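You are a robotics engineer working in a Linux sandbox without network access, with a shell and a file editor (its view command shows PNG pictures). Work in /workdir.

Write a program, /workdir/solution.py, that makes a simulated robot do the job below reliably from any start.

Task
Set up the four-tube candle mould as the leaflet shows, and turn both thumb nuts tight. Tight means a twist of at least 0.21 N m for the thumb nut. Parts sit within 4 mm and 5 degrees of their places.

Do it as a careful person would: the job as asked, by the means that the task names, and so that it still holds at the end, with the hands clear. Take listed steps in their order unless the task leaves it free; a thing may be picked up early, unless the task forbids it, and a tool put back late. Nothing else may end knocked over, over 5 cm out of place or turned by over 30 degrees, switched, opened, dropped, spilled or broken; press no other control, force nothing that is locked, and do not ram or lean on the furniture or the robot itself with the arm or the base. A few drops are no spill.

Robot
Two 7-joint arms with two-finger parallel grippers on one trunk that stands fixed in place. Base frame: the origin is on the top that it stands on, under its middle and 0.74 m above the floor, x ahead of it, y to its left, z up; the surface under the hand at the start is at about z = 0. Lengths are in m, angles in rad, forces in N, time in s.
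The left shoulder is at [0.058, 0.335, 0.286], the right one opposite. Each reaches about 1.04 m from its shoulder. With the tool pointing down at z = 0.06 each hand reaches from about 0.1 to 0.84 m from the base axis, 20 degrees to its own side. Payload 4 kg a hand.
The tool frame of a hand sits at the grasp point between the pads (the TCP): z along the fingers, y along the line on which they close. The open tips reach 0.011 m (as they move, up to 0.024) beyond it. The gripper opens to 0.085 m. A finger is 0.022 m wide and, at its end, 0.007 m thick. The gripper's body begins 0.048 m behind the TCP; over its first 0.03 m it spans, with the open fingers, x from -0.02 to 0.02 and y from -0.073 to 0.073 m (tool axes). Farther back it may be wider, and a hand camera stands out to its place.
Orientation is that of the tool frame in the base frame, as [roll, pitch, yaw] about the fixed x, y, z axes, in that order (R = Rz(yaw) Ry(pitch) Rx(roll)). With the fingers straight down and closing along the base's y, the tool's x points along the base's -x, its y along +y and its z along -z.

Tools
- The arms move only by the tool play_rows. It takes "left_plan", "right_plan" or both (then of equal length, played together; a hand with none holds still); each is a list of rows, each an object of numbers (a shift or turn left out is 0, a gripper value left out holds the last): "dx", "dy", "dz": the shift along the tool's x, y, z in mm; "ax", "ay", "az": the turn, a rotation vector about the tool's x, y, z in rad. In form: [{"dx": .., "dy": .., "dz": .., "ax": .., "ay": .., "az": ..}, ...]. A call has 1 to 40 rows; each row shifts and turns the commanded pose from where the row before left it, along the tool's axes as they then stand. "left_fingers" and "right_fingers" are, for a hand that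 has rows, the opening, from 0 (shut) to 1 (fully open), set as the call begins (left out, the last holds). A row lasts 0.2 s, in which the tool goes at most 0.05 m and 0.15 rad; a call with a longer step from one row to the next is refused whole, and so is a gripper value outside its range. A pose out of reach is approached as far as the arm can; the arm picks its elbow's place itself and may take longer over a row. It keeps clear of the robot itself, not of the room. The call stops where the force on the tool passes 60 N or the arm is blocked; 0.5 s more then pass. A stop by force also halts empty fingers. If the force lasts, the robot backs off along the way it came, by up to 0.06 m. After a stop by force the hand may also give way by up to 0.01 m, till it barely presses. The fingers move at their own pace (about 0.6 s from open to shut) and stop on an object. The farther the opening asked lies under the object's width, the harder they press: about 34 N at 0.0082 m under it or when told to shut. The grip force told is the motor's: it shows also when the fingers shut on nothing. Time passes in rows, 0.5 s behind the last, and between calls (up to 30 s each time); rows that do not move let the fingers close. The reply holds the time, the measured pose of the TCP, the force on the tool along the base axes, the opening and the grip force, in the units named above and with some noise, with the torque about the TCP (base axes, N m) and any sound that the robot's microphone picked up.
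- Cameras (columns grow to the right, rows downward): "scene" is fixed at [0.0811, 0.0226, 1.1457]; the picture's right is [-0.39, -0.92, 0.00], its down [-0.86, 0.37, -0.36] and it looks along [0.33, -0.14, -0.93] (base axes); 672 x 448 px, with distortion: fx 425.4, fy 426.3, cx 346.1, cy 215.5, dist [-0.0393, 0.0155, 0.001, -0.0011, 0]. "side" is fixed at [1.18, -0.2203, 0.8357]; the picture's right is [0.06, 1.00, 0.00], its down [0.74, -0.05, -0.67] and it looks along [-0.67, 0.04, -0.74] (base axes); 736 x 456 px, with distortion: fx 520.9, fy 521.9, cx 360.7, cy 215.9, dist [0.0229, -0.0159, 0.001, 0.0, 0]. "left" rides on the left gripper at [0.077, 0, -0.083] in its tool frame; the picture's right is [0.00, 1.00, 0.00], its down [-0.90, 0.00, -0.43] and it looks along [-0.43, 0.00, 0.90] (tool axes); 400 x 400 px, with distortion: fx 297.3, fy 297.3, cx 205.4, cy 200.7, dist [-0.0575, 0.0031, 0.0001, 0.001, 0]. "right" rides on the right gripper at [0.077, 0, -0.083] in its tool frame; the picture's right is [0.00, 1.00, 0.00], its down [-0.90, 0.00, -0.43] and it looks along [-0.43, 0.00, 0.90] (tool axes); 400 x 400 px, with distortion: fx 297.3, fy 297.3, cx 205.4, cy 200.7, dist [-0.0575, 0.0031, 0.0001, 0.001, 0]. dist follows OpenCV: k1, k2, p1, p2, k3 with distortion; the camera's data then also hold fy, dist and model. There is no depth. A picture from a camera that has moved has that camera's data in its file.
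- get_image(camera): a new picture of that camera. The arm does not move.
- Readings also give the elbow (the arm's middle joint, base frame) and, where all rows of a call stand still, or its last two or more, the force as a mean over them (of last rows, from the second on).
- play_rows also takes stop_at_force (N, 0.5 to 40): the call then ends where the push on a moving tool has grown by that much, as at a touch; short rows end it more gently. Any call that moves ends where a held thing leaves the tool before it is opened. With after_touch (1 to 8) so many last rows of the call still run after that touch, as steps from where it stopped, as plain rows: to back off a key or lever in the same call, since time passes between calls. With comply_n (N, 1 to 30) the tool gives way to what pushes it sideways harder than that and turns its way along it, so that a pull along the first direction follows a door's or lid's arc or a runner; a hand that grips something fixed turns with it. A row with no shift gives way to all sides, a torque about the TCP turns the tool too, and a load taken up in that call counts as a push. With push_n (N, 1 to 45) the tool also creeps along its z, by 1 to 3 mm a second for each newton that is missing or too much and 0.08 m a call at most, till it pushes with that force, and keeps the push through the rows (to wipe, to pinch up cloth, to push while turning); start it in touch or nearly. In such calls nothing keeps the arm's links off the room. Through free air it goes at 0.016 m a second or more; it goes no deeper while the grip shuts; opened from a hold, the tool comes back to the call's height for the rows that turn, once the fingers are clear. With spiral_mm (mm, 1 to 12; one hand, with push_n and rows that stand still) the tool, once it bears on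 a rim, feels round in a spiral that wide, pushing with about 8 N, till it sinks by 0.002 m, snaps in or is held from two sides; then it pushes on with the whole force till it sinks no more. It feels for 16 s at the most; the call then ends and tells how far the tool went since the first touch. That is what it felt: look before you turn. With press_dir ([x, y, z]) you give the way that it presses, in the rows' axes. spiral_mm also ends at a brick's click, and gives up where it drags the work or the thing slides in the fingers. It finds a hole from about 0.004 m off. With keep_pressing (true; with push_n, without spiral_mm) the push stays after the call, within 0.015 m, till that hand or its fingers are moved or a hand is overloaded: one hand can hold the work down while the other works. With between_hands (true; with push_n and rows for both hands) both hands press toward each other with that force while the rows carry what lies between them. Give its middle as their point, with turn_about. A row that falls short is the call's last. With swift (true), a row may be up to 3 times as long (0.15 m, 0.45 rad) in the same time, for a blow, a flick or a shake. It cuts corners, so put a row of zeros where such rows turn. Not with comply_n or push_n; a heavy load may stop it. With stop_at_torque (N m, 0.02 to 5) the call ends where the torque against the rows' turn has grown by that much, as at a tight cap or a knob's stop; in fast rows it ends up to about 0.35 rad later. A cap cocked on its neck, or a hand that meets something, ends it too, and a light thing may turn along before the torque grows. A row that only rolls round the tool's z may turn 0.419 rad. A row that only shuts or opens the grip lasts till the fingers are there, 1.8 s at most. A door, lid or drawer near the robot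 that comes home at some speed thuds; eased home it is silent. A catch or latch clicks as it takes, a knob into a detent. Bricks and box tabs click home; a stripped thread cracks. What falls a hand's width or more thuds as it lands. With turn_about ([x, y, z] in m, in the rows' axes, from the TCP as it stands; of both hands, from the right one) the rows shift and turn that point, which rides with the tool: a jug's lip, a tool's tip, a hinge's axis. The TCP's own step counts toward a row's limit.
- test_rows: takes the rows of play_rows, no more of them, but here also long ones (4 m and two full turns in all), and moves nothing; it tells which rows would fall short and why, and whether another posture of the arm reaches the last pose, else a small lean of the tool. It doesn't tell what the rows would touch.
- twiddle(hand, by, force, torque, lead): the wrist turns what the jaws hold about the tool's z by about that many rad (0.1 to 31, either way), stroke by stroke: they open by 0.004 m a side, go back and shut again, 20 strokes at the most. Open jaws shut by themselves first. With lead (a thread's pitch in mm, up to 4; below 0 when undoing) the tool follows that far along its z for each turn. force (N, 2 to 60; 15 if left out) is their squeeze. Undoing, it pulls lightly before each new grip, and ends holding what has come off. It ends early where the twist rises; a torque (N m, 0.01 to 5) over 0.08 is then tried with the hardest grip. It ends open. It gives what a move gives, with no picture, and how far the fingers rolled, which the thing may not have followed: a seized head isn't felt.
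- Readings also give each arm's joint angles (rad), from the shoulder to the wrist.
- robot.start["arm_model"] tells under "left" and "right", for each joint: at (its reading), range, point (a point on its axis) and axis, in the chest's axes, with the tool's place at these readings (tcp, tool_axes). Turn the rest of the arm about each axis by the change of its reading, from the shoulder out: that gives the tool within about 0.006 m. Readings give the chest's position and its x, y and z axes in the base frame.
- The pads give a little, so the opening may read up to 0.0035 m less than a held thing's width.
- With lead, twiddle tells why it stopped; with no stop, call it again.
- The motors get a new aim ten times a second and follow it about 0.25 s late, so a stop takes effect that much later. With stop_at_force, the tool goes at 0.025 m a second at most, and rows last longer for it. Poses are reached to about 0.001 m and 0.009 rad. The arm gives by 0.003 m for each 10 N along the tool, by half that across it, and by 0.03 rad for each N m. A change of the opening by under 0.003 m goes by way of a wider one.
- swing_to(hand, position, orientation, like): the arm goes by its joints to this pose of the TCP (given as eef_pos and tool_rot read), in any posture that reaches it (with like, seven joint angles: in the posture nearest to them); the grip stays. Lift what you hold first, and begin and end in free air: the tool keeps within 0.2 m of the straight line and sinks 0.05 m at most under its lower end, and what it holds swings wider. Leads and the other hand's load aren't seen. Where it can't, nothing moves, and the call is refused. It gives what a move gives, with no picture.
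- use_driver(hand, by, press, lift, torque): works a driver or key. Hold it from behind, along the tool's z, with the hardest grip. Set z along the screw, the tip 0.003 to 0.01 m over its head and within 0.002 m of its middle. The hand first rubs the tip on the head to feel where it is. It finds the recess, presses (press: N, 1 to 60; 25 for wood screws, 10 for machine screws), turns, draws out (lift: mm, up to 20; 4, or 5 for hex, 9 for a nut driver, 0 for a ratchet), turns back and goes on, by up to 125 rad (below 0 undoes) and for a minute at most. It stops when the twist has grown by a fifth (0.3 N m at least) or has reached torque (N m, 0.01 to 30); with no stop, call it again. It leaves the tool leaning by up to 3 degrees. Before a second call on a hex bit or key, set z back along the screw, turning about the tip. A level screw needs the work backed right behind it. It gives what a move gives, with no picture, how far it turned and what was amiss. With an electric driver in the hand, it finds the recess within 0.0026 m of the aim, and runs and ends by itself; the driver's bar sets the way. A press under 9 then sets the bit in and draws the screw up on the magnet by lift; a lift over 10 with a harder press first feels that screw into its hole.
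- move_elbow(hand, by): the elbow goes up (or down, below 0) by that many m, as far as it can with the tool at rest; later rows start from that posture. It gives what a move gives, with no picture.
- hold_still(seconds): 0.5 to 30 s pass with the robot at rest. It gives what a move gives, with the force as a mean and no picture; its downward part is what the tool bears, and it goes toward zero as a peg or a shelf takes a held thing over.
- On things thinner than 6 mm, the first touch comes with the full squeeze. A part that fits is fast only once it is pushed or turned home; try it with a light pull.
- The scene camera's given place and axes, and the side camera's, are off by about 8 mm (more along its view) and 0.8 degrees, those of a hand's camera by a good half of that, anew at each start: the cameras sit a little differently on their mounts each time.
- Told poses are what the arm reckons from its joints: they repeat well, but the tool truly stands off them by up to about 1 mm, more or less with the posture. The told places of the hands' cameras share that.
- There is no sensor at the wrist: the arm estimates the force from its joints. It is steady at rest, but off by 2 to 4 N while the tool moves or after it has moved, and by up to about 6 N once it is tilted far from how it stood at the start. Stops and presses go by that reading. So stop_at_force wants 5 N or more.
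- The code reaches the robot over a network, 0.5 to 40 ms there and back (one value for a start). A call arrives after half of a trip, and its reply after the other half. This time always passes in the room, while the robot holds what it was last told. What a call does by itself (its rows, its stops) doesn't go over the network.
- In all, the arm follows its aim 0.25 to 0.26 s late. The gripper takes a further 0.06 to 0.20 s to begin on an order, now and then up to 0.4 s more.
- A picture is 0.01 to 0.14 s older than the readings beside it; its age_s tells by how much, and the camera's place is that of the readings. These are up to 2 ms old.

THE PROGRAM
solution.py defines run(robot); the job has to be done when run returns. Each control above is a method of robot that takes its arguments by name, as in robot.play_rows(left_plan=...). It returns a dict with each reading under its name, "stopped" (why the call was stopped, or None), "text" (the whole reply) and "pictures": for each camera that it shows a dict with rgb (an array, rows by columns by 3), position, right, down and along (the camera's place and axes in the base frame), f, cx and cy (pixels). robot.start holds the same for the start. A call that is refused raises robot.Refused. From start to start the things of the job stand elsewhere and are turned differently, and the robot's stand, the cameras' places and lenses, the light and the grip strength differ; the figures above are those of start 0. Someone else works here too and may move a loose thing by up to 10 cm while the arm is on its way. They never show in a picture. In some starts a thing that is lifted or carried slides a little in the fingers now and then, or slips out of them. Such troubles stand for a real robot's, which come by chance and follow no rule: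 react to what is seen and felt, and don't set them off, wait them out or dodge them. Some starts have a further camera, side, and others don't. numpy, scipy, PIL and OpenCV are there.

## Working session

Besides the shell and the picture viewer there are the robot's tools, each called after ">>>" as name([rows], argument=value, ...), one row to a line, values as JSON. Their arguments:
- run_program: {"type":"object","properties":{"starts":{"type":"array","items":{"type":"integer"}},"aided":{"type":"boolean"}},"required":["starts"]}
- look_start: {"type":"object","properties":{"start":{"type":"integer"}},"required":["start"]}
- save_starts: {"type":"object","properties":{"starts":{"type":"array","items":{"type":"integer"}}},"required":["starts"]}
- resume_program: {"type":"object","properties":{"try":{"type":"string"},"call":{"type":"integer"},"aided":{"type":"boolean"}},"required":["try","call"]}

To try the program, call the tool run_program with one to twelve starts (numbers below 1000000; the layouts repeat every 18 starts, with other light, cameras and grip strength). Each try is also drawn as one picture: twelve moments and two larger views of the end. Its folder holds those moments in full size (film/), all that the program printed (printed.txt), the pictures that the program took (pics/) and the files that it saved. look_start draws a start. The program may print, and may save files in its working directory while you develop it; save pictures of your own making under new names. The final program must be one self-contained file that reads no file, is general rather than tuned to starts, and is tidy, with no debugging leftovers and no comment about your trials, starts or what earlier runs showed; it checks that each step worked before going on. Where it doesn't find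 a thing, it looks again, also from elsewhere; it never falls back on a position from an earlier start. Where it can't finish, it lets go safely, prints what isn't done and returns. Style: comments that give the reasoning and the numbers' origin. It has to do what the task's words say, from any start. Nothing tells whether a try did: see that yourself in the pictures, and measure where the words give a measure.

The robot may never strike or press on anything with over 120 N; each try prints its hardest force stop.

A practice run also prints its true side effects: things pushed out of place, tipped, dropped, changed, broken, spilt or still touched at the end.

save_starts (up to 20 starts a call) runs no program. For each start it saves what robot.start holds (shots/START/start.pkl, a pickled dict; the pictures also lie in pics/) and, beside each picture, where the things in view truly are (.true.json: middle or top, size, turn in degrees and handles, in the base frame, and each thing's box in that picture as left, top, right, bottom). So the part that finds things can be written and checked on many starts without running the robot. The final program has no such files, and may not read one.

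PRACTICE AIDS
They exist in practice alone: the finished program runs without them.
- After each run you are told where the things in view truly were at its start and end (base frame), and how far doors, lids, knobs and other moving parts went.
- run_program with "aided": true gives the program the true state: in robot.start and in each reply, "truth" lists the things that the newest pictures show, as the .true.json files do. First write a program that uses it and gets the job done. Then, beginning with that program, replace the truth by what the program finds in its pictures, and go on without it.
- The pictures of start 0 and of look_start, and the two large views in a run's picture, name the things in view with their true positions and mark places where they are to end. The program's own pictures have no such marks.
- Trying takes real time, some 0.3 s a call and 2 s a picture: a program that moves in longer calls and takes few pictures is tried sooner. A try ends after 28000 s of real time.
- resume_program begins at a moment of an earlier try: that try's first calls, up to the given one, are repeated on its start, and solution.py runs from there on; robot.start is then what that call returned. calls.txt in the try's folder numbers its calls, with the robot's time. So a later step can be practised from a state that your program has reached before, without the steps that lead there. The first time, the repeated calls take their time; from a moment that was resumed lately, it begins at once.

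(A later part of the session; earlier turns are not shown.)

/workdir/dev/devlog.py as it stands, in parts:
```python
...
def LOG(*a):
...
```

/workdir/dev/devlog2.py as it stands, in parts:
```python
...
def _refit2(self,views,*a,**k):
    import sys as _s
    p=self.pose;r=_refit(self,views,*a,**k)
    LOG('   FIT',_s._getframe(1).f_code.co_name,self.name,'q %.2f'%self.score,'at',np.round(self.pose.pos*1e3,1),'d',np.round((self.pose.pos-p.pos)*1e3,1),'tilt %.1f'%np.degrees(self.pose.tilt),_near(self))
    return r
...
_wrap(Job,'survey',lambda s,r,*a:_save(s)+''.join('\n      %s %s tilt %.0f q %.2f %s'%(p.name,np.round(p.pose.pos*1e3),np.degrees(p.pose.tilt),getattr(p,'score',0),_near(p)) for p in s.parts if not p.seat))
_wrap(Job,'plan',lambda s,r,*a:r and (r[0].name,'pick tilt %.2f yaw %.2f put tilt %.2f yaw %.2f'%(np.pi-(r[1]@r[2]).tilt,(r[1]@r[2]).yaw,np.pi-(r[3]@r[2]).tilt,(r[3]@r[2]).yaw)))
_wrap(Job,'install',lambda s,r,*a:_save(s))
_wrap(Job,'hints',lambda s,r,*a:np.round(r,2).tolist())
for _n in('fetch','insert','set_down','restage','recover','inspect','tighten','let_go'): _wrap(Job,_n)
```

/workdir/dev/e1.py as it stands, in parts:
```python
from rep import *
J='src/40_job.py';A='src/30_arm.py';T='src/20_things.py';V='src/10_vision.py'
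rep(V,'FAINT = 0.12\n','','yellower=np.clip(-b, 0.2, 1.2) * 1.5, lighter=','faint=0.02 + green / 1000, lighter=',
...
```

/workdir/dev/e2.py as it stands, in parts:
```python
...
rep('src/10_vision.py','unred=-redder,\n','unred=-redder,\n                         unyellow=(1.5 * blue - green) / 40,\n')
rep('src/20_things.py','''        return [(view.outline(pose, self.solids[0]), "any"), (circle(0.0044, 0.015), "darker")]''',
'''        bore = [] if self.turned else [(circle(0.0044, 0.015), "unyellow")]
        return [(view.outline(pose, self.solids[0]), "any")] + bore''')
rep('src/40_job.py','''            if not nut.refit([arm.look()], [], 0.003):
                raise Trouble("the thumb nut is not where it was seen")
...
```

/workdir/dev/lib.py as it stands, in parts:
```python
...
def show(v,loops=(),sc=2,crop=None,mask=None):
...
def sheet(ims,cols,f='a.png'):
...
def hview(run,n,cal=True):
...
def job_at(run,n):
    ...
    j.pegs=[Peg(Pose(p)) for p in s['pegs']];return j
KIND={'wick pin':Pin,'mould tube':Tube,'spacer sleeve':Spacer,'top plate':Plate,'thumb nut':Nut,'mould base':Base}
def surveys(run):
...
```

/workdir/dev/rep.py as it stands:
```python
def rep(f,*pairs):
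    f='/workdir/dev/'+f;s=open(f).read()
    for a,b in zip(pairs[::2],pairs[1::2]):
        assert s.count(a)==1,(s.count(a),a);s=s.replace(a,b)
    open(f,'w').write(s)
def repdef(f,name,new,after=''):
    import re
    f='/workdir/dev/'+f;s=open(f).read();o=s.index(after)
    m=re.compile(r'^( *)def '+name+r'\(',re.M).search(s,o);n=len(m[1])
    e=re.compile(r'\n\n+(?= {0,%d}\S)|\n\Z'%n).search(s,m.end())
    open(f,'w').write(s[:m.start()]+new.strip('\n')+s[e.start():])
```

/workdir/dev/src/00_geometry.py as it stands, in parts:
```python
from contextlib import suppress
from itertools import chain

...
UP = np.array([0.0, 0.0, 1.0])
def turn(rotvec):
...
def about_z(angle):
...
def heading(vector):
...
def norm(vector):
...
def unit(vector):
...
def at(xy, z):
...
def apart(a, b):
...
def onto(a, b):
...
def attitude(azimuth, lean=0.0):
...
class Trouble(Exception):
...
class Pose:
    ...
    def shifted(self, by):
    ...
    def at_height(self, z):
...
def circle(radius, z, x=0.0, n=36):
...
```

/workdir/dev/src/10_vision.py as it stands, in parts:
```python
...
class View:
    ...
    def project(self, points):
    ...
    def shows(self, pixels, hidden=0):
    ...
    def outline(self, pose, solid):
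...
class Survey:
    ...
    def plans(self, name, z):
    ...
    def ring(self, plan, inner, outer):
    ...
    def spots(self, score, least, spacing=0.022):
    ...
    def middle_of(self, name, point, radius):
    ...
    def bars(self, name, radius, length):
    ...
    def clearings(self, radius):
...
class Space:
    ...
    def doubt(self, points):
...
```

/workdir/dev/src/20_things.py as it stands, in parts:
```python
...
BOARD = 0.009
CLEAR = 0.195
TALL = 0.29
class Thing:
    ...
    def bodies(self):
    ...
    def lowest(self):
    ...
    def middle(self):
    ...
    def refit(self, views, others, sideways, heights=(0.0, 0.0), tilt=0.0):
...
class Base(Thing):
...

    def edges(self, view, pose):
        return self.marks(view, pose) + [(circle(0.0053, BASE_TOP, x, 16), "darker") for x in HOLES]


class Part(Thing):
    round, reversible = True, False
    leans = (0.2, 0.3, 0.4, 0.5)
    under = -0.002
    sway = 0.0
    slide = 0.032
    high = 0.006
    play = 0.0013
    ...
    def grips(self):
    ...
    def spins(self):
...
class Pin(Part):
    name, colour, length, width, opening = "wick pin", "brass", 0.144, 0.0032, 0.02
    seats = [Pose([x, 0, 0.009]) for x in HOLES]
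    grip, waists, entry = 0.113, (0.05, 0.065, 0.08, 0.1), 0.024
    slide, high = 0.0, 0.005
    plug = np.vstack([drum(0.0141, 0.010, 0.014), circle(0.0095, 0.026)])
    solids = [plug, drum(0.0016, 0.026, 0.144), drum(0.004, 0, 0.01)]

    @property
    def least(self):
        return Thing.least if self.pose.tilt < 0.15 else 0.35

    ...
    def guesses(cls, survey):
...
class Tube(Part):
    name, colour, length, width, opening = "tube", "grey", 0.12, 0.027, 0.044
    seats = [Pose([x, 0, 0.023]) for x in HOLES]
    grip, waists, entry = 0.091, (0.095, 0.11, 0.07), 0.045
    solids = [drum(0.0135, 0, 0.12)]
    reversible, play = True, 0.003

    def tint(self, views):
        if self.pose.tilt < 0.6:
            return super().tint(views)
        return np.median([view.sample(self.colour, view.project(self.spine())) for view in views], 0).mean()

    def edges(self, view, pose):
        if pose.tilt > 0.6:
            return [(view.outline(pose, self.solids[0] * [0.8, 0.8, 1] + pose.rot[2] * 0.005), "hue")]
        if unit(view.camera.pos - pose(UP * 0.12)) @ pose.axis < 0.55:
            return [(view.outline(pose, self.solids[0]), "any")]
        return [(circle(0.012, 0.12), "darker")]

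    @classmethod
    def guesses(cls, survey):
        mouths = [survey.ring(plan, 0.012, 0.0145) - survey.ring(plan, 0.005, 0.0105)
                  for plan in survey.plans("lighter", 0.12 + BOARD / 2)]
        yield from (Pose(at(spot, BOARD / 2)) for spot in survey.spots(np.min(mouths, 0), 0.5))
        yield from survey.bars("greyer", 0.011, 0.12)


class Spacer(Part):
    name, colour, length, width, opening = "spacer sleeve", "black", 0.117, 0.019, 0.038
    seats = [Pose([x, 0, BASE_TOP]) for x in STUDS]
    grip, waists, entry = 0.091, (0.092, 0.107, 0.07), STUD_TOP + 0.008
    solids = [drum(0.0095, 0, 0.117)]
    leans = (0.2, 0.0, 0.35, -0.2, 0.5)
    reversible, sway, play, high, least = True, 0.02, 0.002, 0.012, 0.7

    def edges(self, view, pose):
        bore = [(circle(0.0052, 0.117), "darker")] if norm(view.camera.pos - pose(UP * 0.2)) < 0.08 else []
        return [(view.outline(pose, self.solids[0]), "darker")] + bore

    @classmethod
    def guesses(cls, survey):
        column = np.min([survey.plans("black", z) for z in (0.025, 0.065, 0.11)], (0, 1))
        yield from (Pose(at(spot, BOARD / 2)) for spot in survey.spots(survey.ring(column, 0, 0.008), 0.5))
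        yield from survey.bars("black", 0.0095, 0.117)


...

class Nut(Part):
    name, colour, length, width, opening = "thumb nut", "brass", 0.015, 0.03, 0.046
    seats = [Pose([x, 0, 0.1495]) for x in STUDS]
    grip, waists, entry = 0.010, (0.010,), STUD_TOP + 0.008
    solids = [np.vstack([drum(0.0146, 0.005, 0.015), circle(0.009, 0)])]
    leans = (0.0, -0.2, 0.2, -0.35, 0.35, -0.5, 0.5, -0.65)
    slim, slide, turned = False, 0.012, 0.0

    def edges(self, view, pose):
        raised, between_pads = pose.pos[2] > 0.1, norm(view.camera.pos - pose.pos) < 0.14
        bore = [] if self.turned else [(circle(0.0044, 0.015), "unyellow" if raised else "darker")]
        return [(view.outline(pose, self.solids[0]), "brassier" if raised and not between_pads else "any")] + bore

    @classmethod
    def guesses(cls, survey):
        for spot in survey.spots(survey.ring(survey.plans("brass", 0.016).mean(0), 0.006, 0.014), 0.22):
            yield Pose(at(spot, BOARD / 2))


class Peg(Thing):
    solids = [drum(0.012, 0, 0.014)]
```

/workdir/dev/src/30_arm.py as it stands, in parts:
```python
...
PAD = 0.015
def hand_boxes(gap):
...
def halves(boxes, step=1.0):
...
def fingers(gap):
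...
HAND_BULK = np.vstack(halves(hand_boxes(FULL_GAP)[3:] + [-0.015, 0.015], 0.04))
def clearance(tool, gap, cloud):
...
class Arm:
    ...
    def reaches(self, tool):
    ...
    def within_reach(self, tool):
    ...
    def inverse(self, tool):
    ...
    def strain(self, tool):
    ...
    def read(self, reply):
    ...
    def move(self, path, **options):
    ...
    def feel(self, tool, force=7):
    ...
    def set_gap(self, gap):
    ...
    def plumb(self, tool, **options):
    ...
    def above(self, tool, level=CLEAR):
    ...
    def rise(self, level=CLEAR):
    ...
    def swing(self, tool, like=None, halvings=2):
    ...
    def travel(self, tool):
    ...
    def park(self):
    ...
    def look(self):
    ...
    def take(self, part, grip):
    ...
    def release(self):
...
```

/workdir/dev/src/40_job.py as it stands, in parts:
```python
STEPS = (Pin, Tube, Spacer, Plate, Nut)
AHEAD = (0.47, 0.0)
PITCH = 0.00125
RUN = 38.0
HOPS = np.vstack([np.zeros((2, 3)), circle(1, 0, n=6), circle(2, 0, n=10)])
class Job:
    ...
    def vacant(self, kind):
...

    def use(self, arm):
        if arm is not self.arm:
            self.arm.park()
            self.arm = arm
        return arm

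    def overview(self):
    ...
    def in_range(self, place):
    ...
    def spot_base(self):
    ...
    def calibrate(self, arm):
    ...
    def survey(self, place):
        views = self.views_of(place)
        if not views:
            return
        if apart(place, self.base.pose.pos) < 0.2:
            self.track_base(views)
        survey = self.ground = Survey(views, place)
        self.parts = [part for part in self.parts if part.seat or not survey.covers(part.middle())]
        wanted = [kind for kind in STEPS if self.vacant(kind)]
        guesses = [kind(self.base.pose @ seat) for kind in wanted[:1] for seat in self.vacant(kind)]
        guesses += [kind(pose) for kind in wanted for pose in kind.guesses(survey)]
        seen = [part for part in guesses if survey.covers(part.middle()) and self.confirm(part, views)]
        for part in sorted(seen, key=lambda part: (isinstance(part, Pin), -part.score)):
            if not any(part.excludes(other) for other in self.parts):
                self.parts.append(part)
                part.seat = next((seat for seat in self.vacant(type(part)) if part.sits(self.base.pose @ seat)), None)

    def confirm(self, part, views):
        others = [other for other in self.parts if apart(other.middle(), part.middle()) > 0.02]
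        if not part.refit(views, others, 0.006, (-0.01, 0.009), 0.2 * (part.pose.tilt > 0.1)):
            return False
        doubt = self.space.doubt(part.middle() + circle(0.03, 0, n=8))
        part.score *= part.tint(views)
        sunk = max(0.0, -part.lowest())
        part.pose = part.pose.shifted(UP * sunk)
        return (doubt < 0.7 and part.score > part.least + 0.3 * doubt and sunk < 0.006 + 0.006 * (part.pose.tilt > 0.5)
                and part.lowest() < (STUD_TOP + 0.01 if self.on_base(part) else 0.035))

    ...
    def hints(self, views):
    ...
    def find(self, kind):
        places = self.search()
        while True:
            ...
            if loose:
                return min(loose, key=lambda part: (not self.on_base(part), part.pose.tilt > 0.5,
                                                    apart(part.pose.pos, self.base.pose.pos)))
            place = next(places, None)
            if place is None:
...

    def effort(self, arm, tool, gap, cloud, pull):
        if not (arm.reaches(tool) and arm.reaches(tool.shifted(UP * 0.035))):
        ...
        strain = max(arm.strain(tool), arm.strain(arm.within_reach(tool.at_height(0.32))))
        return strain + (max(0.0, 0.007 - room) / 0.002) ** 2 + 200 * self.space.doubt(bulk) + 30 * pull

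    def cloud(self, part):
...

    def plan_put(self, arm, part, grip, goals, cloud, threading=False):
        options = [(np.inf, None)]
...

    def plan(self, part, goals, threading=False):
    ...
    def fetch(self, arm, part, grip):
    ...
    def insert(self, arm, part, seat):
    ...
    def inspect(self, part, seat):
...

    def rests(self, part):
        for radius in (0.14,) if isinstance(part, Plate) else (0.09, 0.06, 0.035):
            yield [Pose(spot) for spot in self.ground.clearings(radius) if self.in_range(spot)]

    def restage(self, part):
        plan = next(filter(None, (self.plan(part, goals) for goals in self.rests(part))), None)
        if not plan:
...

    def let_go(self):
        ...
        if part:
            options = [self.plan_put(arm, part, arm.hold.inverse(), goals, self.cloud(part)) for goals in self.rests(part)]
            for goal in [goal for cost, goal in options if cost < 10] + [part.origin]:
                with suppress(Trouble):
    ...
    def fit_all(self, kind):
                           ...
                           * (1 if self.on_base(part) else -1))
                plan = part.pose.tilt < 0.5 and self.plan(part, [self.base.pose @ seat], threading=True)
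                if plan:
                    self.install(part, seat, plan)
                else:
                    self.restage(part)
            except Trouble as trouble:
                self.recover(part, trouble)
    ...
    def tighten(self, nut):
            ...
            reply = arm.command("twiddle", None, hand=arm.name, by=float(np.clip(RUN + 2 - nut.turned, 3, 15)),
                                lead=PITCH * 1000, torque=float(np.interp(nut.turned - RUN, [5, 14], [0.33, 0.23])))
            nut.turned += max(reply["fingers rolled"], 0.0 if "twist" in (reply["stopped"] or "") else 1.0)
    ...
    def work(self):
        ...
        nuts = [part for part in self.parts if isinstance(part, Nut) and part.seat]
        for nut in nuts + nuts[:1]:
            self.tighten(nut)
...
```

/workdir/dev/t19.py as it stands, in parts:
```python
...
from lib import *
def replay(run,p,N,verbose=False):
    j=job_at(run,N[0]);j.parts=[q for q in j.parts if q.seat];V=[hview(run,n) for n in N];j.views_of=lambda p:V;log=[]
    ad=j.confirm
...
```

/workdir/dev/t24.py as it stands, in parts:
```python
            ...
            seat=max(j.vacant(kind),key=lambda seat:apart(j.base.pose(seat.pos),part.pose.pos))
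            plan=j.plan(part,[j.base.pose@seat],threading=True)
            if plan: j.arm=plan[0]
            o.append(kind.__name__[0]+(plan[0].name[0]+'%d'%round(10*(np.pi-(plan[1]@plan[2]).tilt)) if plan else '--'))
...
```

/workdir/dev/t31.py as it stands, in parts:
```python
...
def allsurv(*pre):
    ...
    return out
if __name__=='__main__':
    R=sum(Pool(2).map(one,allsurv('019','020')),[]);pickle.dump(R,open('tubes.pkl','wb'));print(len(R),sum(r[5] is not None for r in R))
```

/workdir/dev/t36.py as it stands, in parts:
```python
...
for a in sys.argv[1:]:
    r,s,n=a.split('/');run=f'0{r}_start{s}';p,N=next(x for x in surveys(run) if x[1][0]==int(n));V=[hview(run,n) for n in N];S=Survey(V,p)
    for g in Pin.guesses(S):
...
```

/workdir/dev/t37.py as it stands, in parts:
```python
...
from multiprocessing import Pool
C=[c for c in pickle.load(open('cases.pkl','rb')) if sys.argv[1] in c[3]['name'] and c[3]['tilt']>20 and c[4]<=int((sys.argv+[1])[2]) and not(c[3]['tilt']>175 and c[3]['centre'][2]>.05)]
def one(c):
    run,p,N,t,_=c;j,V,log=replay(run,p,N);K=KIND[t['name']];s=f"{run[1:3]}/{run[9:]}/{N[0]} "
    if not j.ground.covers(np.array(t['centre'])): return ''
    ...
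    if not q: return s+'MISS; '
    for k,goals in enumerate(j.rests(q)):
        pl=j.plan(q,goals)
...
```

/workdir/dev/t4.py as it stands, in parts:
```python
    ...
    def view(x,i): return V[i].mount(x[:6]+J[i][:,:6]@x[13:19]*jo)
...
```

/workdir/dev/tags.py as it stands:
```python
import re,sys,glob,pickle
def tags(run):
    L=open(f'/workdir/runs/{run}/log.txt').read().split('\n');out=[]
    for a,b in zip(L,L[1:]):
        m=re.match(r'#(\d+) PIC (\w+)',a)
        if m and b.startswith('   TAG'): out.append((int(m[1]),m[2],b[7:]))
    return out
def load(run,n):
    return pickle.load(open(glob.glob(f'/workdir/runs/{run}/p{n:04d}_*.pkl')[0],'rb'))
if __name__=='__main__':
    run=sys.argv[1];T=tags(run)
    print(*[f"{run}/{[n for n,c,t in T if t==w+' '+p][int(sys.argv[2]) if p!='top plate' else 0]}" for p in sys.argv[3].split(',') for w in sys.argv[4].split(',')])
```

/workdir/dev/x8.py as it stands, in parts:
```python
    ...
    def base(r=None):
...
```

```bash
cd /workdir/dev && grep -n -e TROUBLE -e REFUSED -e "tilt [1-9][0-9]* q" -e "<< plan" ../runs/020_start208/log.txt | cut -c1-170 | head -30; ./sg 020_start208 117 162 110 | head -60
```

```text
104:<< plan cpu 0.2 ('right', 'pick tilt 0.20 yaw 0.00 put tilt 0.20 yaw -0.17')
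146:<< plan cpu 0.1 ('right', 'pick tilt 0.20 yaw 0.00 put tilt 0.20 yaw 2.58')
188:<< plan cpu 0.1 ('right', 'pick tilt 0.20 yaw 0.00 put tilt 0.20 yaw 1.01')
206:!! TROUBLE insert the wick pin is not between the fingers
207:!! TROUBLE install the wick pin is not between the fingers
255:<< plan cpu 0.1 ('right', 'pick tilt 0.20 yaw 0.39 put tilt 0.20 yaw 1.01')
406:      wick pin [545. -88.  30.] tilt 97 q 0.47 err [-1.8  2.1  4.8] ttilt 87.0
409:<< plan cpu 0.2 None
411:<< plan cpu 0.3 None
413:<< plan cpu 0.3 None
414:!! TROUBLE restage the wick pin cannot be taken as it lies
456:      wick pin [549. -90.  17.] tilt 94 q 0.49 err [ 0.5 -1.7 -5. ] ttilt 87.0
459:<< plan cpu 0.2 None
461:<< plan cpu 0.3 None
463:<< plan cpu 0.3 None
464:!! TROUBLE restage the wick pin cannot be taken as it lies
506:      wick pin [547. -92.  11.] tilt 92 q 0.52 err [-0.9 -2.  -8.7] ttilt 87.0
509:<< plan cpu 0.2 None
511:<< plan cpu 0.2 None
513:<< plan cpu 0.2 None
514:!! TROUBLE restage the wick pin cannot be taken as it lies
556:      wick pin [546. -91.  14.] tilt 94 q 0.47 err [-1.7 -1.7 -7.3] ttilt 87.0
559:<< plan cpu 0.2 None
561:<< plan cpu 0.2 None
563:<< plan cpu 0.3 None
564:!! TROUBLE restage the wick pin cannot be taken as it lies
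606:      wick pin [546. -92.  15.] tilt 92 q 0.51 err [-1.  -1.8 -5. ] ttilt 87.0
609:<< plan cpu 0.2 None
611:<< plan cpu 0.3 None
613:<< plan cpu 0.3 None
#117 [224] swing r {} p [483.8 -35.9 346.4] g 84.8 0.1
 FIT track_base mould base q 0.92 at [404.7 31.9 0.] d [-0.3 -0.1 0.] tilt 0.0 err [-1.3 -1.1 0.] ttilt 0.0 dy
<< survey cpu 1.7 
>> plan wick pin 
<< plan cpu 0.1 (right, pick tilt 0.20 yaw 0.39 put tilt 0.20 yaw 1.01)
>> install wick pin 
>> fetch right wick pin 
#119 [228] swing r {} p [729. -130.8 220.7] g 84.8 0.1
#120 [230] r {f: 0.235, n: 3} p [728.9 -130.7 220.7] g 19.5 0.0
 FIT fetch wick pin q 0.86 at [732.2 -129.4 13.8] d [0.7 0. -0.] tilt 0.0 err [0.2 -0.4 2.8] ttilt 0.0
#122 [231] r {n: 2} p [729.3 -130.4 195.4] g 19.5 0.1
 FIT fetch wick pin q 0.88 at [732.1 -129.1 13.8] d [-0.2 0.3 -0.] tilt 0.0 err [0.1 -0.1 2.8] ttilt 0.0
#124 [232] r {n: 2} p [729.3 -130.4 195.3] g 19.5 0.0
#125 [234] r {sf: 7, n: 11} p [728.8 -130.3 140.9] g 19.5 0.0
#126 [236] r {f: 0.0, n: 3} p [728.8 -130.4 141.1] g 3.2 16.1
#127 [236] r {n: 1} p [728.8 -130.4 141.1] g 3.2 16.3
#128 [238] r {n: 5} p [729. -130.1 166.] g 3.2 16.4
#129 [240] r {n: 7} p [717.6 -134.1 321.4] g 3.2 16.0
>> insert right wick pin 
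#130 [243] swing r {} p [422. 34.7 322.8] g 3.2 16.6
 FIT track_base mould base q 0.93 at [404.9 31.5 -0.] d [0.2 -0.4 -0.] tilt 0.0 err [-1.1 -1.5 -0.] ttilt 0.0 
#132 [244] r {n: 1} p [422.4 33.6 322.4] g 3.2 16.4
#133 [251] r {sf: 7, n: 39} p [422.9 33.8 171.6] g 3.2 15.8 STOP
#134 [252] r {n: 1} p [422.2 33.6 177.3] g 3.2 16.2
 FIT track_base mould base q 0.93 at [405.7 32.3 -0.] d [0.7 0.8 -0.] tilt 0.0 err [-0.3 -0.7 -0.] ttilt 0.0 d
 FIT refit_held wick pin q 0.87 at [423.2 35.1 24.7] d [-0.5 -0.5 0.] tilt 0.3 err [-0.7 -0.5 -0.3] ttilt 1.0
#136 [253] r {n: 1} p [419.5 39.9 176.5] g 3.2 16.3
#137 [254] r {sf: 7, n: 6} p [419.8 40.5 161.1] g 3.2 15.7 STOP
#138 [256] r {f: 0.202, n: 3} p [419.6 40.6 161.6] g 16.8 0.0
#139 [258] r {n: 7} p [419.3 40.1 221.8] g 16.8 0.2
>> inspect wick pin 
#140 [260] swing r {} p [325.3 61. 346.5] g 16.8 0.0
#141 [262] r {f: 1.0, n: 3} p [325.3 61.1 346.1] g 84.8 0.1
#143 [265] swing r {} p [453.1 79.5 353.5] g 84.8 0.0
#145 [267] swing r {} p [440.5 -49.9 346.6] g 84.8 0.0
 FIT track_base mould base q 0.92 at [405.2 31.8 0.] d [-0.5 -0.6 0.] tilt 0.0 err [-0.8 -1.2 0.] ttilt 0.0 dy
<< install cpu 0.4 
#147 [270] swing r {} p [577.1 -446.5 360.3] g 84.8 0.1
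>> hints 
<< hints cpu 0.0 [[0.24, 0.22, 0.02], [0.71, -0.24, 0.02], [0.35, 0.01, 0.02], [0.54, -0.07, 0.02]]
>> survey [0.243 0.222 0.015]
#150 [274] swing r {} p [152.5 205. 346.6] g 84.8 0.0
#152 [277] swing r {} p [250.8 244.6 357.8] g 84.8 0.1
#154 [279] swing r {} p [304.9 155.4 346.6] g 84.8 0.1
<< survey cpu 1.6 
>> survey [0.711 -0.24 0.015]
#156 [283] swing r {} p [656.6 -167.4 346.2] g 84.8 0.0
#158 [285] swing r {} p [601.6 -255.9 340.4] g 84.8 0.0
#160 [288] swing r {} p [677.6 -325. 346.7] g 84.8 0.0
<< survey cpu 0.7 
>> survey [0.348 0.009 0.015]
#162 [292] swing r {} p [280.4 52.7 348.5] g 84.8 0.1
```

```bash
cd /workdir/dev && cat > t38.py <<'EOF'
from lib import *
from t19 import replay
from collections import Counter
def why(j,arm,tool,gap,cloud):
    if not (arm.reaches(tool) and arm.reaches(tool.shifted(UP * 0.035))): return 'reach'
    bulk=tool(HAND_BULK)
    if bulk[:,2].min()<=-.005: return 'low'
    if clearance(tool,gap,cloud)<.001: return 'room'
    if not np.isfinite(arm.strain(tool)): return 'strain'
    if not np.isfinite(arm.strain(arm.within_reach(tool.at_height(.32)))): return 'strain2'
    if j.space.doubt(bulk)>.05: return 'doubt'
    return 'ok'
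for a in sys.argv[1:]:
    r,s,n,k=a.split('/');run=f'0{r}_start{s}';p,N=next(x for x in surveys(run) if x[1][0]>=int(n))
    j2,V,log=replay(run,p,N);j=job_at(run,N[-1]);j.ground=j2.ground
    for j in (j,j2):
      for q in j.parts:
        if q.pose.tilt>.5 and k in q.name:
            cl=np.vstack([j.cloud(q)]+q.bodies())
            print(a,N,q.middle()*1e3,dict(Counter(why(j,arm,t,q.opening,cl) for t,_,_ in q.grips() for arm in j.arms)),[(len(g),bool(j.plan(q,g))) for g in j.rests(q)])
EOF
python3 t38.py 20/208/170/pin 20/208/185/pin 20/210/247/pin 20/200/312/spacer
```

```text
20/208/170/pin [170, 172, 174] [509.51 -30.68  12.  ] {'room': 80, 'strain': 18, 'ok': 51, 'strain2': 24, 'reach': 19} [(2, False), (5, False), (6, False)]
20/208/170/pin [170, 172, 174] [508.17 -28.75  17.34] {'room': 82, 'strain': 17, 'ok': 51, 'strain2': 24, 'reach': 18} [(2, True), (5, True), (6, True)]
20/208/185/pin [191, 193, 195] [508.05 -30.85  12.02] {'room': 66, 'strain': 17, 'ok': 51, 'strain2': 23, 'reach': 19, 'low': 16} [(2, False), (5, False), (6, False)]
20/208/185/pin [191, 193, 195] [507.95 -28.32  17.65] {'room': 82, 'strain': 18, 'ok': 51, 'strain2': 24, 'reach': 17} [(2, True), (5, True), (6, True)]
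20/210/247/pin [247, 249, 251] [ 475.76 -137.08   10.65] {'doubt': 25, 'room': 78, 'strain2': 13, 'ok': 25, 'reach': 31, 'strain': 20} [(0, False), (4, True), (7, True)]
20/210/247/pin [247, 249, 251] [ 474.83 -138.06    9.55] {'room': 121, 'doubt': 13, 'strain2': 4, 'reach': 31, 'strain': 4, 'ok': 7, 'low': 12} [(0, False), (4, False), (7, False)]
20/200/312/spacer [312, 314, 316] [314.87 121.44  16.11] {'ok': 102, 'strain2': 17, 'reach': 44, 'strain': 51, 'doubt': 11, 'room': 63} [(0, False), (4, True), (7, True)]
20/200/312/spacer [312, 314, 316] [313.83 -51.27  10.98] {'room': 219, 'reach': 30, 'doubt': 28, 'strain2': 6, 'strain': 5} [(0, False), (4, False), (7, False)]
20/200/312/spacer [312, 314, 316] [315.65 121.75  17.29] {'ok': 102, 'strain2': 18, 'reach': 43, 'strain': 52, 'doubt': 12, 'room': 61} [(0, False), (4, True), (7, True)]
20/200/312/spacer [312, 314, 316] [315.17 -50.83  11.45] {'room': 219, 'reach': 29, 'doubt': 28, 'strain2': 7, 'strain': 5} [(0, False), (4, False), (7, False)]
```

```bash
cd /workdir/dev && cat > t39.py <<'EOF'
from lib import *
C=[c for c in pickle.load(open('cases.pkl','rb')) if 'nut' in c[3]['name'] and c[4]==1];ims=[]
for run,p,N,t,_ in C:
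    V=[hview(run,n) for n in N];c=np.array(t['centre'])
    if not all(v.shows(v.project(c)) for v in V): continue
    for v in V:
        im=show(v,[],4,(v.project(c),17));cv2.putText(im,f"{run[9:]} {t['tilt']} z{c[2]*1e3:.0f}",(2,12),0,.4,(255,255,255));ims.append(im)
run='020_start200'
for p,N in surveys(run)[:4]:
    V=[hview(run,n) for n in N]
    for t in V[0].truth:
        if t['name']=='thumb nut' and apart(t['centre'],p)<.15: ims+=[show(v,[],4,(v.project(np.array(t['centre'])),17)) for v in V]
sheet(ims[:45],9)
EOF
python3 t39.py
```

```text
(no output)
```

View /workdir/dev/a.png

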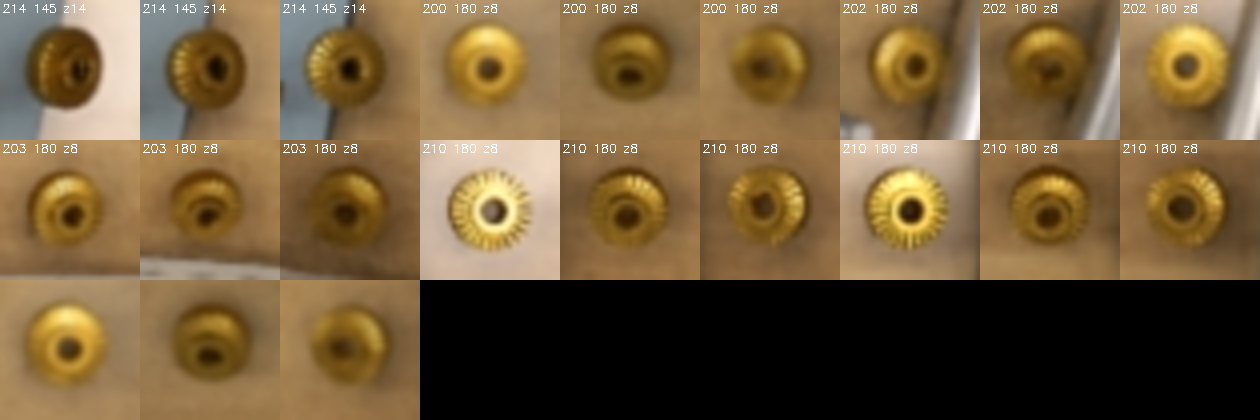

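```bash
cd /workdir/dev && python3 - <<'EOF'
from rep import *
repdef('src/20_things.py','edges','''
    def edges(self, view, pose):
        eye = pose.inverse()(view.camera.pos)
        raised, between_pads = pose.pos[2] > 0.1, norm(eye) < 0.14
        edges = [(view.outline(pose, self.solids[0]), "brassier" if raised and not between_pads else "any")]
        if unit(eye)[2] > 0.3 and not self.turned:
            edges.append((circle(0.0044, 0.015), "unyellow" if raised else "darker"))
        if unit(eye)[2] < -0.3:
            edges += [(circle(0.0044, 0)[::-1], "darker"), (circle(0.009, 0), "any")]
        return edges
''','class Nut')
EOF
cat > t40.py <<'EOF'
from lib import *
from t31 import allsurv
from multiprocessing import Pool
def one(a):
    run,p,N=a;V=[hview(run,n) for n in N];out=[]
    for t in V[0].truth or []:
        c=np.array(t['centre'])
        if t['name']=='thumb nut' and apart(c,p)<.2 and c[2]<.05 and all(v.shows(v.project(c)) for v in V):
            sc=[]
            for ax,nb in ((UP,3),(-UP,3),(-UP,2)):
                q=Nut(Pose(c-ax*.0075,turn([np.pi*(ax[2]<0),0,0])));q.edges=lambda v,p:Nut.edges(q,v,p)[:nb];q.refit(V,[],.006,(-.01,.009));sc.append(q.score)
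            out.append((t['tilt'],*sc))
    return out
if __name__=='__main__':
    R=np.array(sum(Pool(2).map(one,allsurv('019_start214','020')),[]));U=R[R[:,0]<5];D=R[R[:,0]>5]
    print(len(U),np.percentile(U[:,1],[0,50]),np.percentile(U[:,2:]-U[:,1:2],[0,50,90,100],axis=0).T);print(D[:,:2].T);print((D[:,2:]-D[:,1:2]).T)
EOF
export OMP_NUM_THREADS=1; python3 t40.py
```

```text
37 [0.12 0.82] [[-0.77 -0.33 -0.2  -0.07]
 [-0.15 -0.06 -0.03  0.03]]
[[145.   145.   145.   180.   180.   180.   180.   180.   180.   180.   180.   180.   180.   180.   180.   180.   180.   180.   180.   180.   180.   180.  ]
 [  0.61   0.39   0.5    0.81   0.43   0.34   0.11   0.2    0.71   0.71   0.7    0.71   0.63   0.74   0.73   0.72   0.71   0.78   0.83   0.8    0.     0.  ]]
[[-0.37 -0.08 -0.12 -0.12 -0.07 -0.03  0.06 -0.02 -0.65 -0.47 -0.37 -0.37 -0.05 -0.38 -0.12 -0.24 -0.14 -0.46 -0.44 -0.36  0.01  0.03]
 [-0.05 -0.01 -0.01  0.03  0.   -0.02 -0.05 -0.04  0.02  0.04  0.09  0.12  0.18  0.06  0.08  0.08  0.11  0.    0.01 -0.01  0.    0.02]]
```

```bash
cd /workdir/dev && cp -r src src_before_handover && python3 - <<'EOF'
from rep import *
T='src/20_things.py';J='src/40_job.py';A='src/30_arm.py'
repdef(T,'grips','''
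    def upright(self):
        return self.pose.tilt < 0.5

    def ways(self):
        if self.upright():
            for lean, spin in product(self.leans, self.spins()):
                yield self.pose, self.pose.rot @ attitude(spin, lean), self.grip, 5 * abs(lean - self.leans[0])
            return
        ends = [self.pose, self.pose @ Pose(UP * self.length, turn([np.pi, 0, 0]))][:1 + self.reversible]
        for pose, sense, lean, roll in product(ends, (1, -1), (0, 0.3, -0.3, 0.6, -0.6), self.spins()):
            rot = turn(pose.axis * roll) @ attitude(heading(pose.axis * sense), lean)
            if abs(rot[2, 1]) < 0.4 and rot[2, 2] < -0.7:
                for height in self.waists:
                    yield pose, rot, height, 6 * abs(rot[2, 1]) + 3 * abs(lean) + 30 * abs(height - self.waists[0])

    def grips(self):
        floor = self.lowest() - self.under
        for pose, rot, height, dislike in self.ways():
            tool = Pose(pose(UP * height) - rot[:, 2] * PAD, rot)
            tips = min(tool(body)[:, 2].min() for gap in (self.width, self.opening) for body in fingers(gap))
            yield tool.shifted(UP * max(0.0, floor - tips)), pose, dislike

    def counter_grips(self, grip):
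        hand = grip(np.vstack(halves(hand_boxes(self.width + 0.014), 0.008)))
        for side in (1, -1):
            rot = attitude(heading(grip.rot[:, 1] * side), self.leans[0])
            other = Pose(UP * self.grip - rot[:, 2] * PAD, rot)
            if clearance(other, self.width + 0.03, hand) > 0.005:
                yield other

    @classmethod
    def fallen(cls, survey):
        return []
''')
rep('src/00_geometry.py','import chain','import chain, product')
rep(T,'(0.05, 0.065, 0.08, 0.1)','(0.05, 0.065, 0.08)','(0.095, 0.11, 0.07)','(0.05, 0.032, 0.015)','(0.092, 0.107, 0.07)','(0.05, 0.032, 0.015)',
'''        yield from (Pose(at(spot, BOARD / 2)) for spot in survey.spots(np.min(mouths, 0), 0.5))
        yield from survey.bars("greyer", 0.011, 0.12)
''','''        return [Pose(at(spot, BOARD / 2)) for spot in survey.spots(np.min(mouths, 0), 0.5)]

    @classmethod
    def fallen(cls, survey):
        return survey.bars("greyer", 0.011, 0.12)
''','''        yield from (Pose(at(spot, BOARD / 2)) for spot in survey.spots(survey.ring(column, 0, 0.008), 0.5))
        yield from survey.bars("black", 0.0095, 0.117)
''','''        return [Pose(at(spot, BOARD / 2)) for spot in survey.spots(survey.ring(column, 0, 0.008), 0.5)]

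    @classmethod
    def fallen(cls, survey):
        return survey.bars("black", 0.0095, 0.117)
''','''            edges += [(circle(0.0044, 0)[::-1], "darker"), (circle(0.009, 0), "any")]
''','''            edges.append((circle(0.0044, 0)[::-1], "darker"))
''','''            yield Pose(at(spot, BOARD / 2))


class Peg''','''            yield Pose(at(spot, BOARD / 2))

    @staticmethod
    def attitudes(middle):
        rings = [circle(np.sin(tilt), np.cos(tilt), n=count) for tilt, count in ((0.6, 5), (np.pi / 2, 8), (2.5, 5))]
        for axis in np.vstack([UP, *rings, [0.001, 0, -1]]):
            yield Pose(middle - axis * 0.009, onto(UP, axis))

    @classmethod
    def fallen(cls, survey):
        for z in (0.016, 0.15):
            for spot in survey.spots(survey.ring(survey.plans("brass", z).min(0), 0, 0.014), 0.15):
                yield from cls.attitudes(survey.middle_of("brass", at(spot, z), 0.022))


class Peg''')
rep(J,'''        guesses += [kind(pose) for kind in wanted for pose in kind.guesses(survey)]
''','''        guesses += [kind(pose) for kind in wanted for pose in kind.guesses(survey)]
        guesses += [kind(pose) for kind in wanted[:1] for pose in kind.fallen(survey)]
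''','''    def use(self, arm):''','''    def other(self, arm):
        return self.arms[arm is self.arms[0]]

    def use(self, arm):''','(not self.on_base(part), part.pose.tilt > 0.5,','(not self.on_base(part), not part.upright(),',
'AHEAD = (0.47, 0.0)\n','AHEAD = (0.47, 0.0)\nMEETING = np.array([0.42, 0.0, 0.45])\n')
repdef(J,'plan_put','''
    def plan_put(self, arm, part, grip, goals):
        options, cloud = [(np.inf, None)], self.cloud(part)
        for place, spin in product(goals, part.spins()):
            goal = place @ Pose(np.zeros(3), about_z(spin))
            tool = goal @ grip
            top = tool.shifted(UP * (CLEAR + 0.005 - goal.pos[2]))
            if (goal.tilt < 0.1 or not spin) and (arm.reaches(top) or not self.on_base(goal.pos)):
                options.append((self.effort(arm, tool, part.width + 0.014, cloud), goal))
        return min(options, key=lambda option: option[0])

    def picks(self, part):
        around, picks = np.vstack([self.cloud(part)] + part.bodies()), []
        for (tool, pose, dislike), arm in product(part.grips(), self.arms):
            top = tool.shifted(UP * (CLEAR - part.pose.pos[2]))
            cost = self.effort(arm, tool, part.opening, around) + 30 * apart(arm.within_reach(top).pos, top.pos)
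            picks.append((cost + dislike + 0.5 * (arm is not self.arm), arm, tool, pose))
        return sorted((pick for pick in picks if pick[0] < 40), key=lambda pick: pick[0])
''')
repdef(J,'plan','''
    def plan(self, part, place):
        least, best, tried = np.inf, None, set()
        for cost, arm, tool, pose in self.picks(part):
            grip = pose.inverse() @ tool
            key = (arm, *np.round([grip.rot[2, 0] * 20, grip.rot[2, 2] * 20, grip.pos[2] * 100]))
            if cost < least and key not in tried:
                tried.add(key)
                putter, last = (arm, grip) if part.upright() else (self.other(arm), next(part.counter_grips(grip), None))
                cost += min(self.plan_put(putter, part, last, [place])[0], 40) if last else np.inf
                if cost < least:
                    least, best = cost, (arm, pose, grip)
        if not best:
            raise Trouble(f"the {part.name} cannot be taken as it lies")
        return best

    def examine(self, nut):
        picks, views = self.picks(nut), []
        for _, arm, tool, _ in picks:
            tool = tool.shifted(UP * 0.035)
            fresh = all(norm((tool @ arm.lens).pos - view.camera.pos) > 0.1 for view in views)
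            if arm is picks[0][1] and fresh and len(views) < 3:
                self.use(arm).travel(tool)
                arm.set_gap(nut.opening)
                arm.plumb(tool)
                views.append(arm.look())
        rivals = [Nut(pose) for pose in chain([nut.pose], nut.attitudes(nut.pose(UP * 0.009)))]
        rivals = [rival for rival in rivals if self.confirm(rival, views)]
        if not rivals:
            raise Trouble("it is not clear how the thumb nut lies")
        nut.pose = max(rivals, key=lambda rival: rival.score).pose
''')
rep(J,'def effort(self, arm, tool, gap, cloud, pull)','def effort(self, arm, tool, gap, cloud)',' + 30 * pull','')
repdef(J,'on_base','''
    def on_base(self, point):
        x, y, _ = abs(self.base.pose.inverse()(point))
        return x < 0.15 and y < 0.05
''')
s=open('src/40_job.py').read().replace('self.on_base(part)','self.on_base(part.middle())');open('src/40_job.py','w').write(s)
repdef(J,'install','''
    def install(self, part, seat):
        if isinstance(part, Nut):
            self.examine(part)
        arm, part.pose, grip = self.plan(part, self.base.pose @ seat)
        arm.failed.append(part.pose @ grip)
        self.fetch(arm, part, grip)
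        arm.failed.pop()
        if not part.upright():
            self.hand_over(part)
        arm = self.arm
        cost, goal = self.plan_put(arm, part, arm.hold.inverse(), [self.base.pose @ seat])
        if cost > 40:
            raise Trouble(f"the {part.name} cannot be put in as it is held")
        self.insert(arm, part, self.base.pose.inverse() @ goal)
        arm.release()
        arm.plumb(arm.above(arm.aim), step=0.015)
        self.inspect(part, seat)
        part.seat = seat
''')
repdef(J,'restage','''
    def plan_meeting(self, giver, taker):
        options = []
        for grip in giver.part.counter_grips(giver.hold.inverse()):
            for rot in Rotation.random(600, random_state=0).as_matrix():
                tools = {giver: Pose(MEETING, rot), taker: Pose(MEETING, rot) @ giver.hold @ grip}
                inward = min(-tool.axis[1] * np.sign(arm.shoulder[1]) for arm, tool in tools.items())
                if inward > 0.3 and min(tool(HAND_BULK)[:, 2].min() for tool in tools.values()) > TALL:
                    options.append((sum(arm.strain(tool) for arm, tool in tools.items()) - 4 * inward, tools, grip))
        if not options:
            raise Trouble(f"the {giver.part.name} cannot be passed on as it is held")
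        return min(options, key=lambda option: option[0])[1:]

    def hand_over(self, part):
        giver, taker = self.arm, self.other(self.arm)
        tools, grip = self.plan_meeting(giver, taker)
        giver.rise(TALL)
        giver.swing(tools[giver])
        taker.set_gap(part.width + 0.03)
        try:
            taker.swing(tools[taker] @ Pose(-UP * 0.1))
            if taker.feel(tools[taker]):
                raise Trouble(f"the second hand met something before the {part.name}")
            taker.take(part, grip)
            self.arm = taker
        finally:
            idle = self.other(self.arm)
            idle.release()
            if norm(idle.tool.pos - tools[idle].pos) < 0.09:
                idle.move([tools[idle] @ Pose(-UP * 0.1)], step=0.01)
            idle.park()
''')
repdef(J,'rests','''
    def rests(self, part):
        for radius in (0.14,) if isinstance(part, Plate) else (0.09, 0.06, 0.035):
            yield [Pose(spot) for spot in self.ground.clearings(radius) if self.in_range(spot)]
        yield [part.origin]
''')
rep(J,'goals, self.cloud(part)) for goals','goals) for goals','if cost < 10] + [part.origin]:','if cost < 20]:',
'''                plan = part.pose.tilt < 0.5 and self.plan(part, [self.base.pose @ seat], threading=True)
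                if plan:
                    self.install(part, seat, plan)
                else:
                    self.restage(part)
''','''                self.install(part, seat)
''','[0.33, 0.23]','[0.31, 0.24]','nuts + nuts[:1]','nuts + nuts')
rep('devlog2.py',"""'pick tilt %.2f yaw %.2f put tilt %.2f yaw %.2f'%(np.pi-(r[1]@r[2]).tilt,(r[1]@r[2]).yaw,np.pi-(r[3]@r[2]).tilt,(r[3]@r[2]).yaw)""","""'pick tilt %.2f yaw %.2f h %.3f'%(np.pi-(r[1]@r[2]).tilt,(r[1]@r[2]).yaw,r[2].pos[2])""","'restage'","'hand_over','examine'",
"    LOG('   FIT'","    if r or _s._getframe(1).f_code.co_name!='confirm' or _s._getframe(2).f_code.co_name=='inspect': LOG('   FIT'")
EOF
cat > hook_drop.py <<'EOF'

# practice: let things fall on purpose, then recover them
_fetch=Job.fetch;_ins=Job.insert
def _drop_work(self):
    T=[t for t in self.robot.start['truth'] if t['name']=='mould base'][0]['centre']
    self.rs=np.random.RandomState(int(T[0]*1e3+self.robot.start['left_eef_pos'][0]*1e4))
    self.base = Base(self.spot_base())
    views = self.overview()
    for arm in self.arms: self.calibrate(arm)
    self.leads = self.hints(views)
    for kind,keep,drops in _PLAN:
        kind.seats=kind.seats[:keep]
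    for kind,keep,drops in _PLAN:
        self.drops=drops
        try: self.fit_all(kind)
        except Trouble as e: print('GAVE UP',e);kind.seats=[p.seat for p in self.parts if type(p) is kind and p.seat]
    self.arm.park()
def _insert(self,arm,part,seat):
    if self.drops>0 and part.origin.tilt<.5:
        self.drops-=1;f=self.rs.uniform(.1,.9);to=arm.above(self.base.pose@seat@arm.hold.inverse())
        arm.travel(Pose(arm.aim.pos+f*(to.pos-arm.aim.pos),to.rot if f>.5 else arm.aim.rot))
        LOG('DROP',part.name,f);arm.release();self.robot.hold_still(seconds=2);raise Trouble('drop')
    return _ins(self,arm,part,seat)
Job.work=_drop_work;Job.insert=_insert
_PLAN=[(Pin,2,2),(Tube,1,1),(Spacer,2,1),(Plate,0,0),(Nut,2,3)]
_find=Job.find
def _find2(self,kind):
    L=[p for p in self.parts if type(p) is kind and not p.seat and not p.upright()]
    return L[0] if L else _find(self,kind)
Job.find=_find2
EOF
python3 - <<'EOF'
from rep import *
rep('t24.py','''            plan=j.plan(part,[j.base.pose@seat],threading=True)
''','''            plan=j.plan(part,j.base.pose@seat)
            if j.plan_put(plan[0],part,plan[2],[j.base.pose@seat])[0]>20: plan=None
''')
s=open('t37.py').read();a=s.index('    for k,goals');b=s.index('if __name__')
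open('t37.py','w').write(s[:a]+'''    try:
        arm,q.pose,grip=j.plan(q,j.base.pose@j.vacant(K)[0]);arm.part=q;arm.hold=grip.inverse();tools,g=j.plan_meeting(arm,j.other(arm))
    except Trouble as e: return s+'NOPLAN; '
    return s+f'{arm.name[0]} {np.pi-(q.pose@grip).tilt:.1f} h{grip.pos[2]*1e3:.0f} s'+' '.join('%.1f/%.1f'%(a.strain(t),a.strain(t@Pose(-UP*.1))) for a,t in tools.items())+'; '
'''+s[b:])
rep('t37.py','replay(run,p,N);K=KIND[t[\'name\']]','replay(run,p,N,KIND[t[\'name\']]);K=KIND[t[\'name\']]')
rep('t28.py','replay(run,p,N);','replay(run,p,N,KIND[t[\'name\']]);')
rep('t19.py','verbose=False):\n','''first=None):
    import lib
    if first: lib.STEPS=(first,*[k for k in STEPS if k is not first])
''')
EOF
export OMP_NUM_THREADS=1; time python3 t37.py pin 2; python3 t37.py spacer;  time python3 t28.py nut 1; python3 t37.py nut; python3 t24.py 1 7
```

```text
19/201/128 r 0.6 h40 s0.7/1.4 0.2/0.2; 20/208/114 r 0.0 h50 s0.2/inf 0.2/inf; 20/208/163 l 0.0 h51 s1.2/1.2 0.2/inf; 20/210/247 r 0.3 h44 s0.4/0.4 0.4/0.3; 20/210/268 r 0.3 h45 s0.4/0.4 0.3/0.3; 
19/205/431 r 0.4 h15 s0.2/inf 0.2/inf; 20/200/312 r 0.0 h48 s0.3/0.3 0.3/inf; 20/200/312 NOPLAN; 20/202/234 r 0.6 h22 s0.7/1.4 0.2/0.2; 20/202/297 r 0.0 h50 s0.2/inf 0.2/inf; 20/202/349 r 0.0 h32 s0.2/inf 0.2/inf; 20/203/280 r 0.4 h50 s0.2/inf 0.2/inf; 20/203/336 r 0.0 h15 s0.6/1.4 0.4/0.4; 20/209/228 MISS; 20/209/346 r 0.4 h32 s0.6/1.4 0.4/0.4; 20/211/276 r 0.3 h10 s0.4/0.4 0.1/0.2; 
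3 of 6 z [-0.31  1.28  1.98] q [0.78 0.8  0.83]
20/200/191 t180  q0.84 ac2 z2 al-2 dt-11; 20/202/276 t180  q0.71 ac2 z-0 al-0 dt-180; 20/210/268 t180  q0.83 ac2 z2 al-2 dt-10
19/214/370 l 0.4 h-10 s0.6/0.6 0.5/0.4; 20/200/191 r 0.5 h-14 s0.7/0.6 0.4/0.4; 20/202/276 NOPLAN; 20/203/259 r 0.6 h-13 s0.7/0.6 0.4/0.4; 20/210/205 l 0.3 h-10 s0.8/0.7 0.5/inf; 20/210/268 r 0.1 h-9 s0.7/0.6 0.5/0.4; 
1 Pr2 Pr2 Pr2 Pr2 Tr2 Tr2 Tr3 Tr2 Sr0 Sr2 Pr0 Nr0r Nl4l 2s
7 Pr2 Pr2 Pr2 Pr2 Tr2 Tr2 Tr2 Tr4 Sr0 Sr0 Pr0 Nr2r Nl5l 2s
real	0m4.545s
user	0m6.992s
sys	0m0.448s

real	0m13.690s
user	0m23.248s
sys	0m0.301s
```

```bash
cd /workdir/dev && python3 - <<'EOF'
from rep import *
J='src/40_job.py'
rep(J,'''                    options.append((sum(arm.strain(tool) for arm, tool in tools.items()) - 4 * inward, tools, grip))
''','''                    strain = sum(max(arm.strain(tool), arm.strain(tool @ BACK)) for arm, tool in tools.items())
                    options.append((strain - 4 * inward, tools, grip))
''','0.0, 0.45])\n','0.0, 0.41])\nBACK = Pose(-UP * 0.1)\n','tools[taker] @ Pose(-UP * 0.1)','tools[taker] @ BACK','tools[idle] @ Pose(-UP * 0.1)','tools[idle] @ BACK')
EOF
export OMP_NUM_THREADS=1; python3 t37.py pin 1; python3 t37.py nut; ./build hook_drop.py
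```

```text
19/201/128 r 0.6 h40 s0.3/0.3 1.1/1.0; 20/208/114 r 0.0 h50 s0.8/1.0 0.1/0.1; 20/210/247 r 0.3 h44 s0.4/0.4 0.7/0.4; 
19/214/370 l 0.4 h-10 s0.6/0.5 0.5/0.4; 20/200/191 r 0.5 h-14 s1.2/1.1 0.4/0.3; 20/202/276 NOPLAN; 20/203/259 r 0.6 h-13 s1.2/1.1 0.4/0.3; 20/210/205 l 0.3 h-10 s1.3/1.2 0.5/0.4; 20/210/268 r 0.1 h-9 s1.1/1.0 0.4/0.3; 
```

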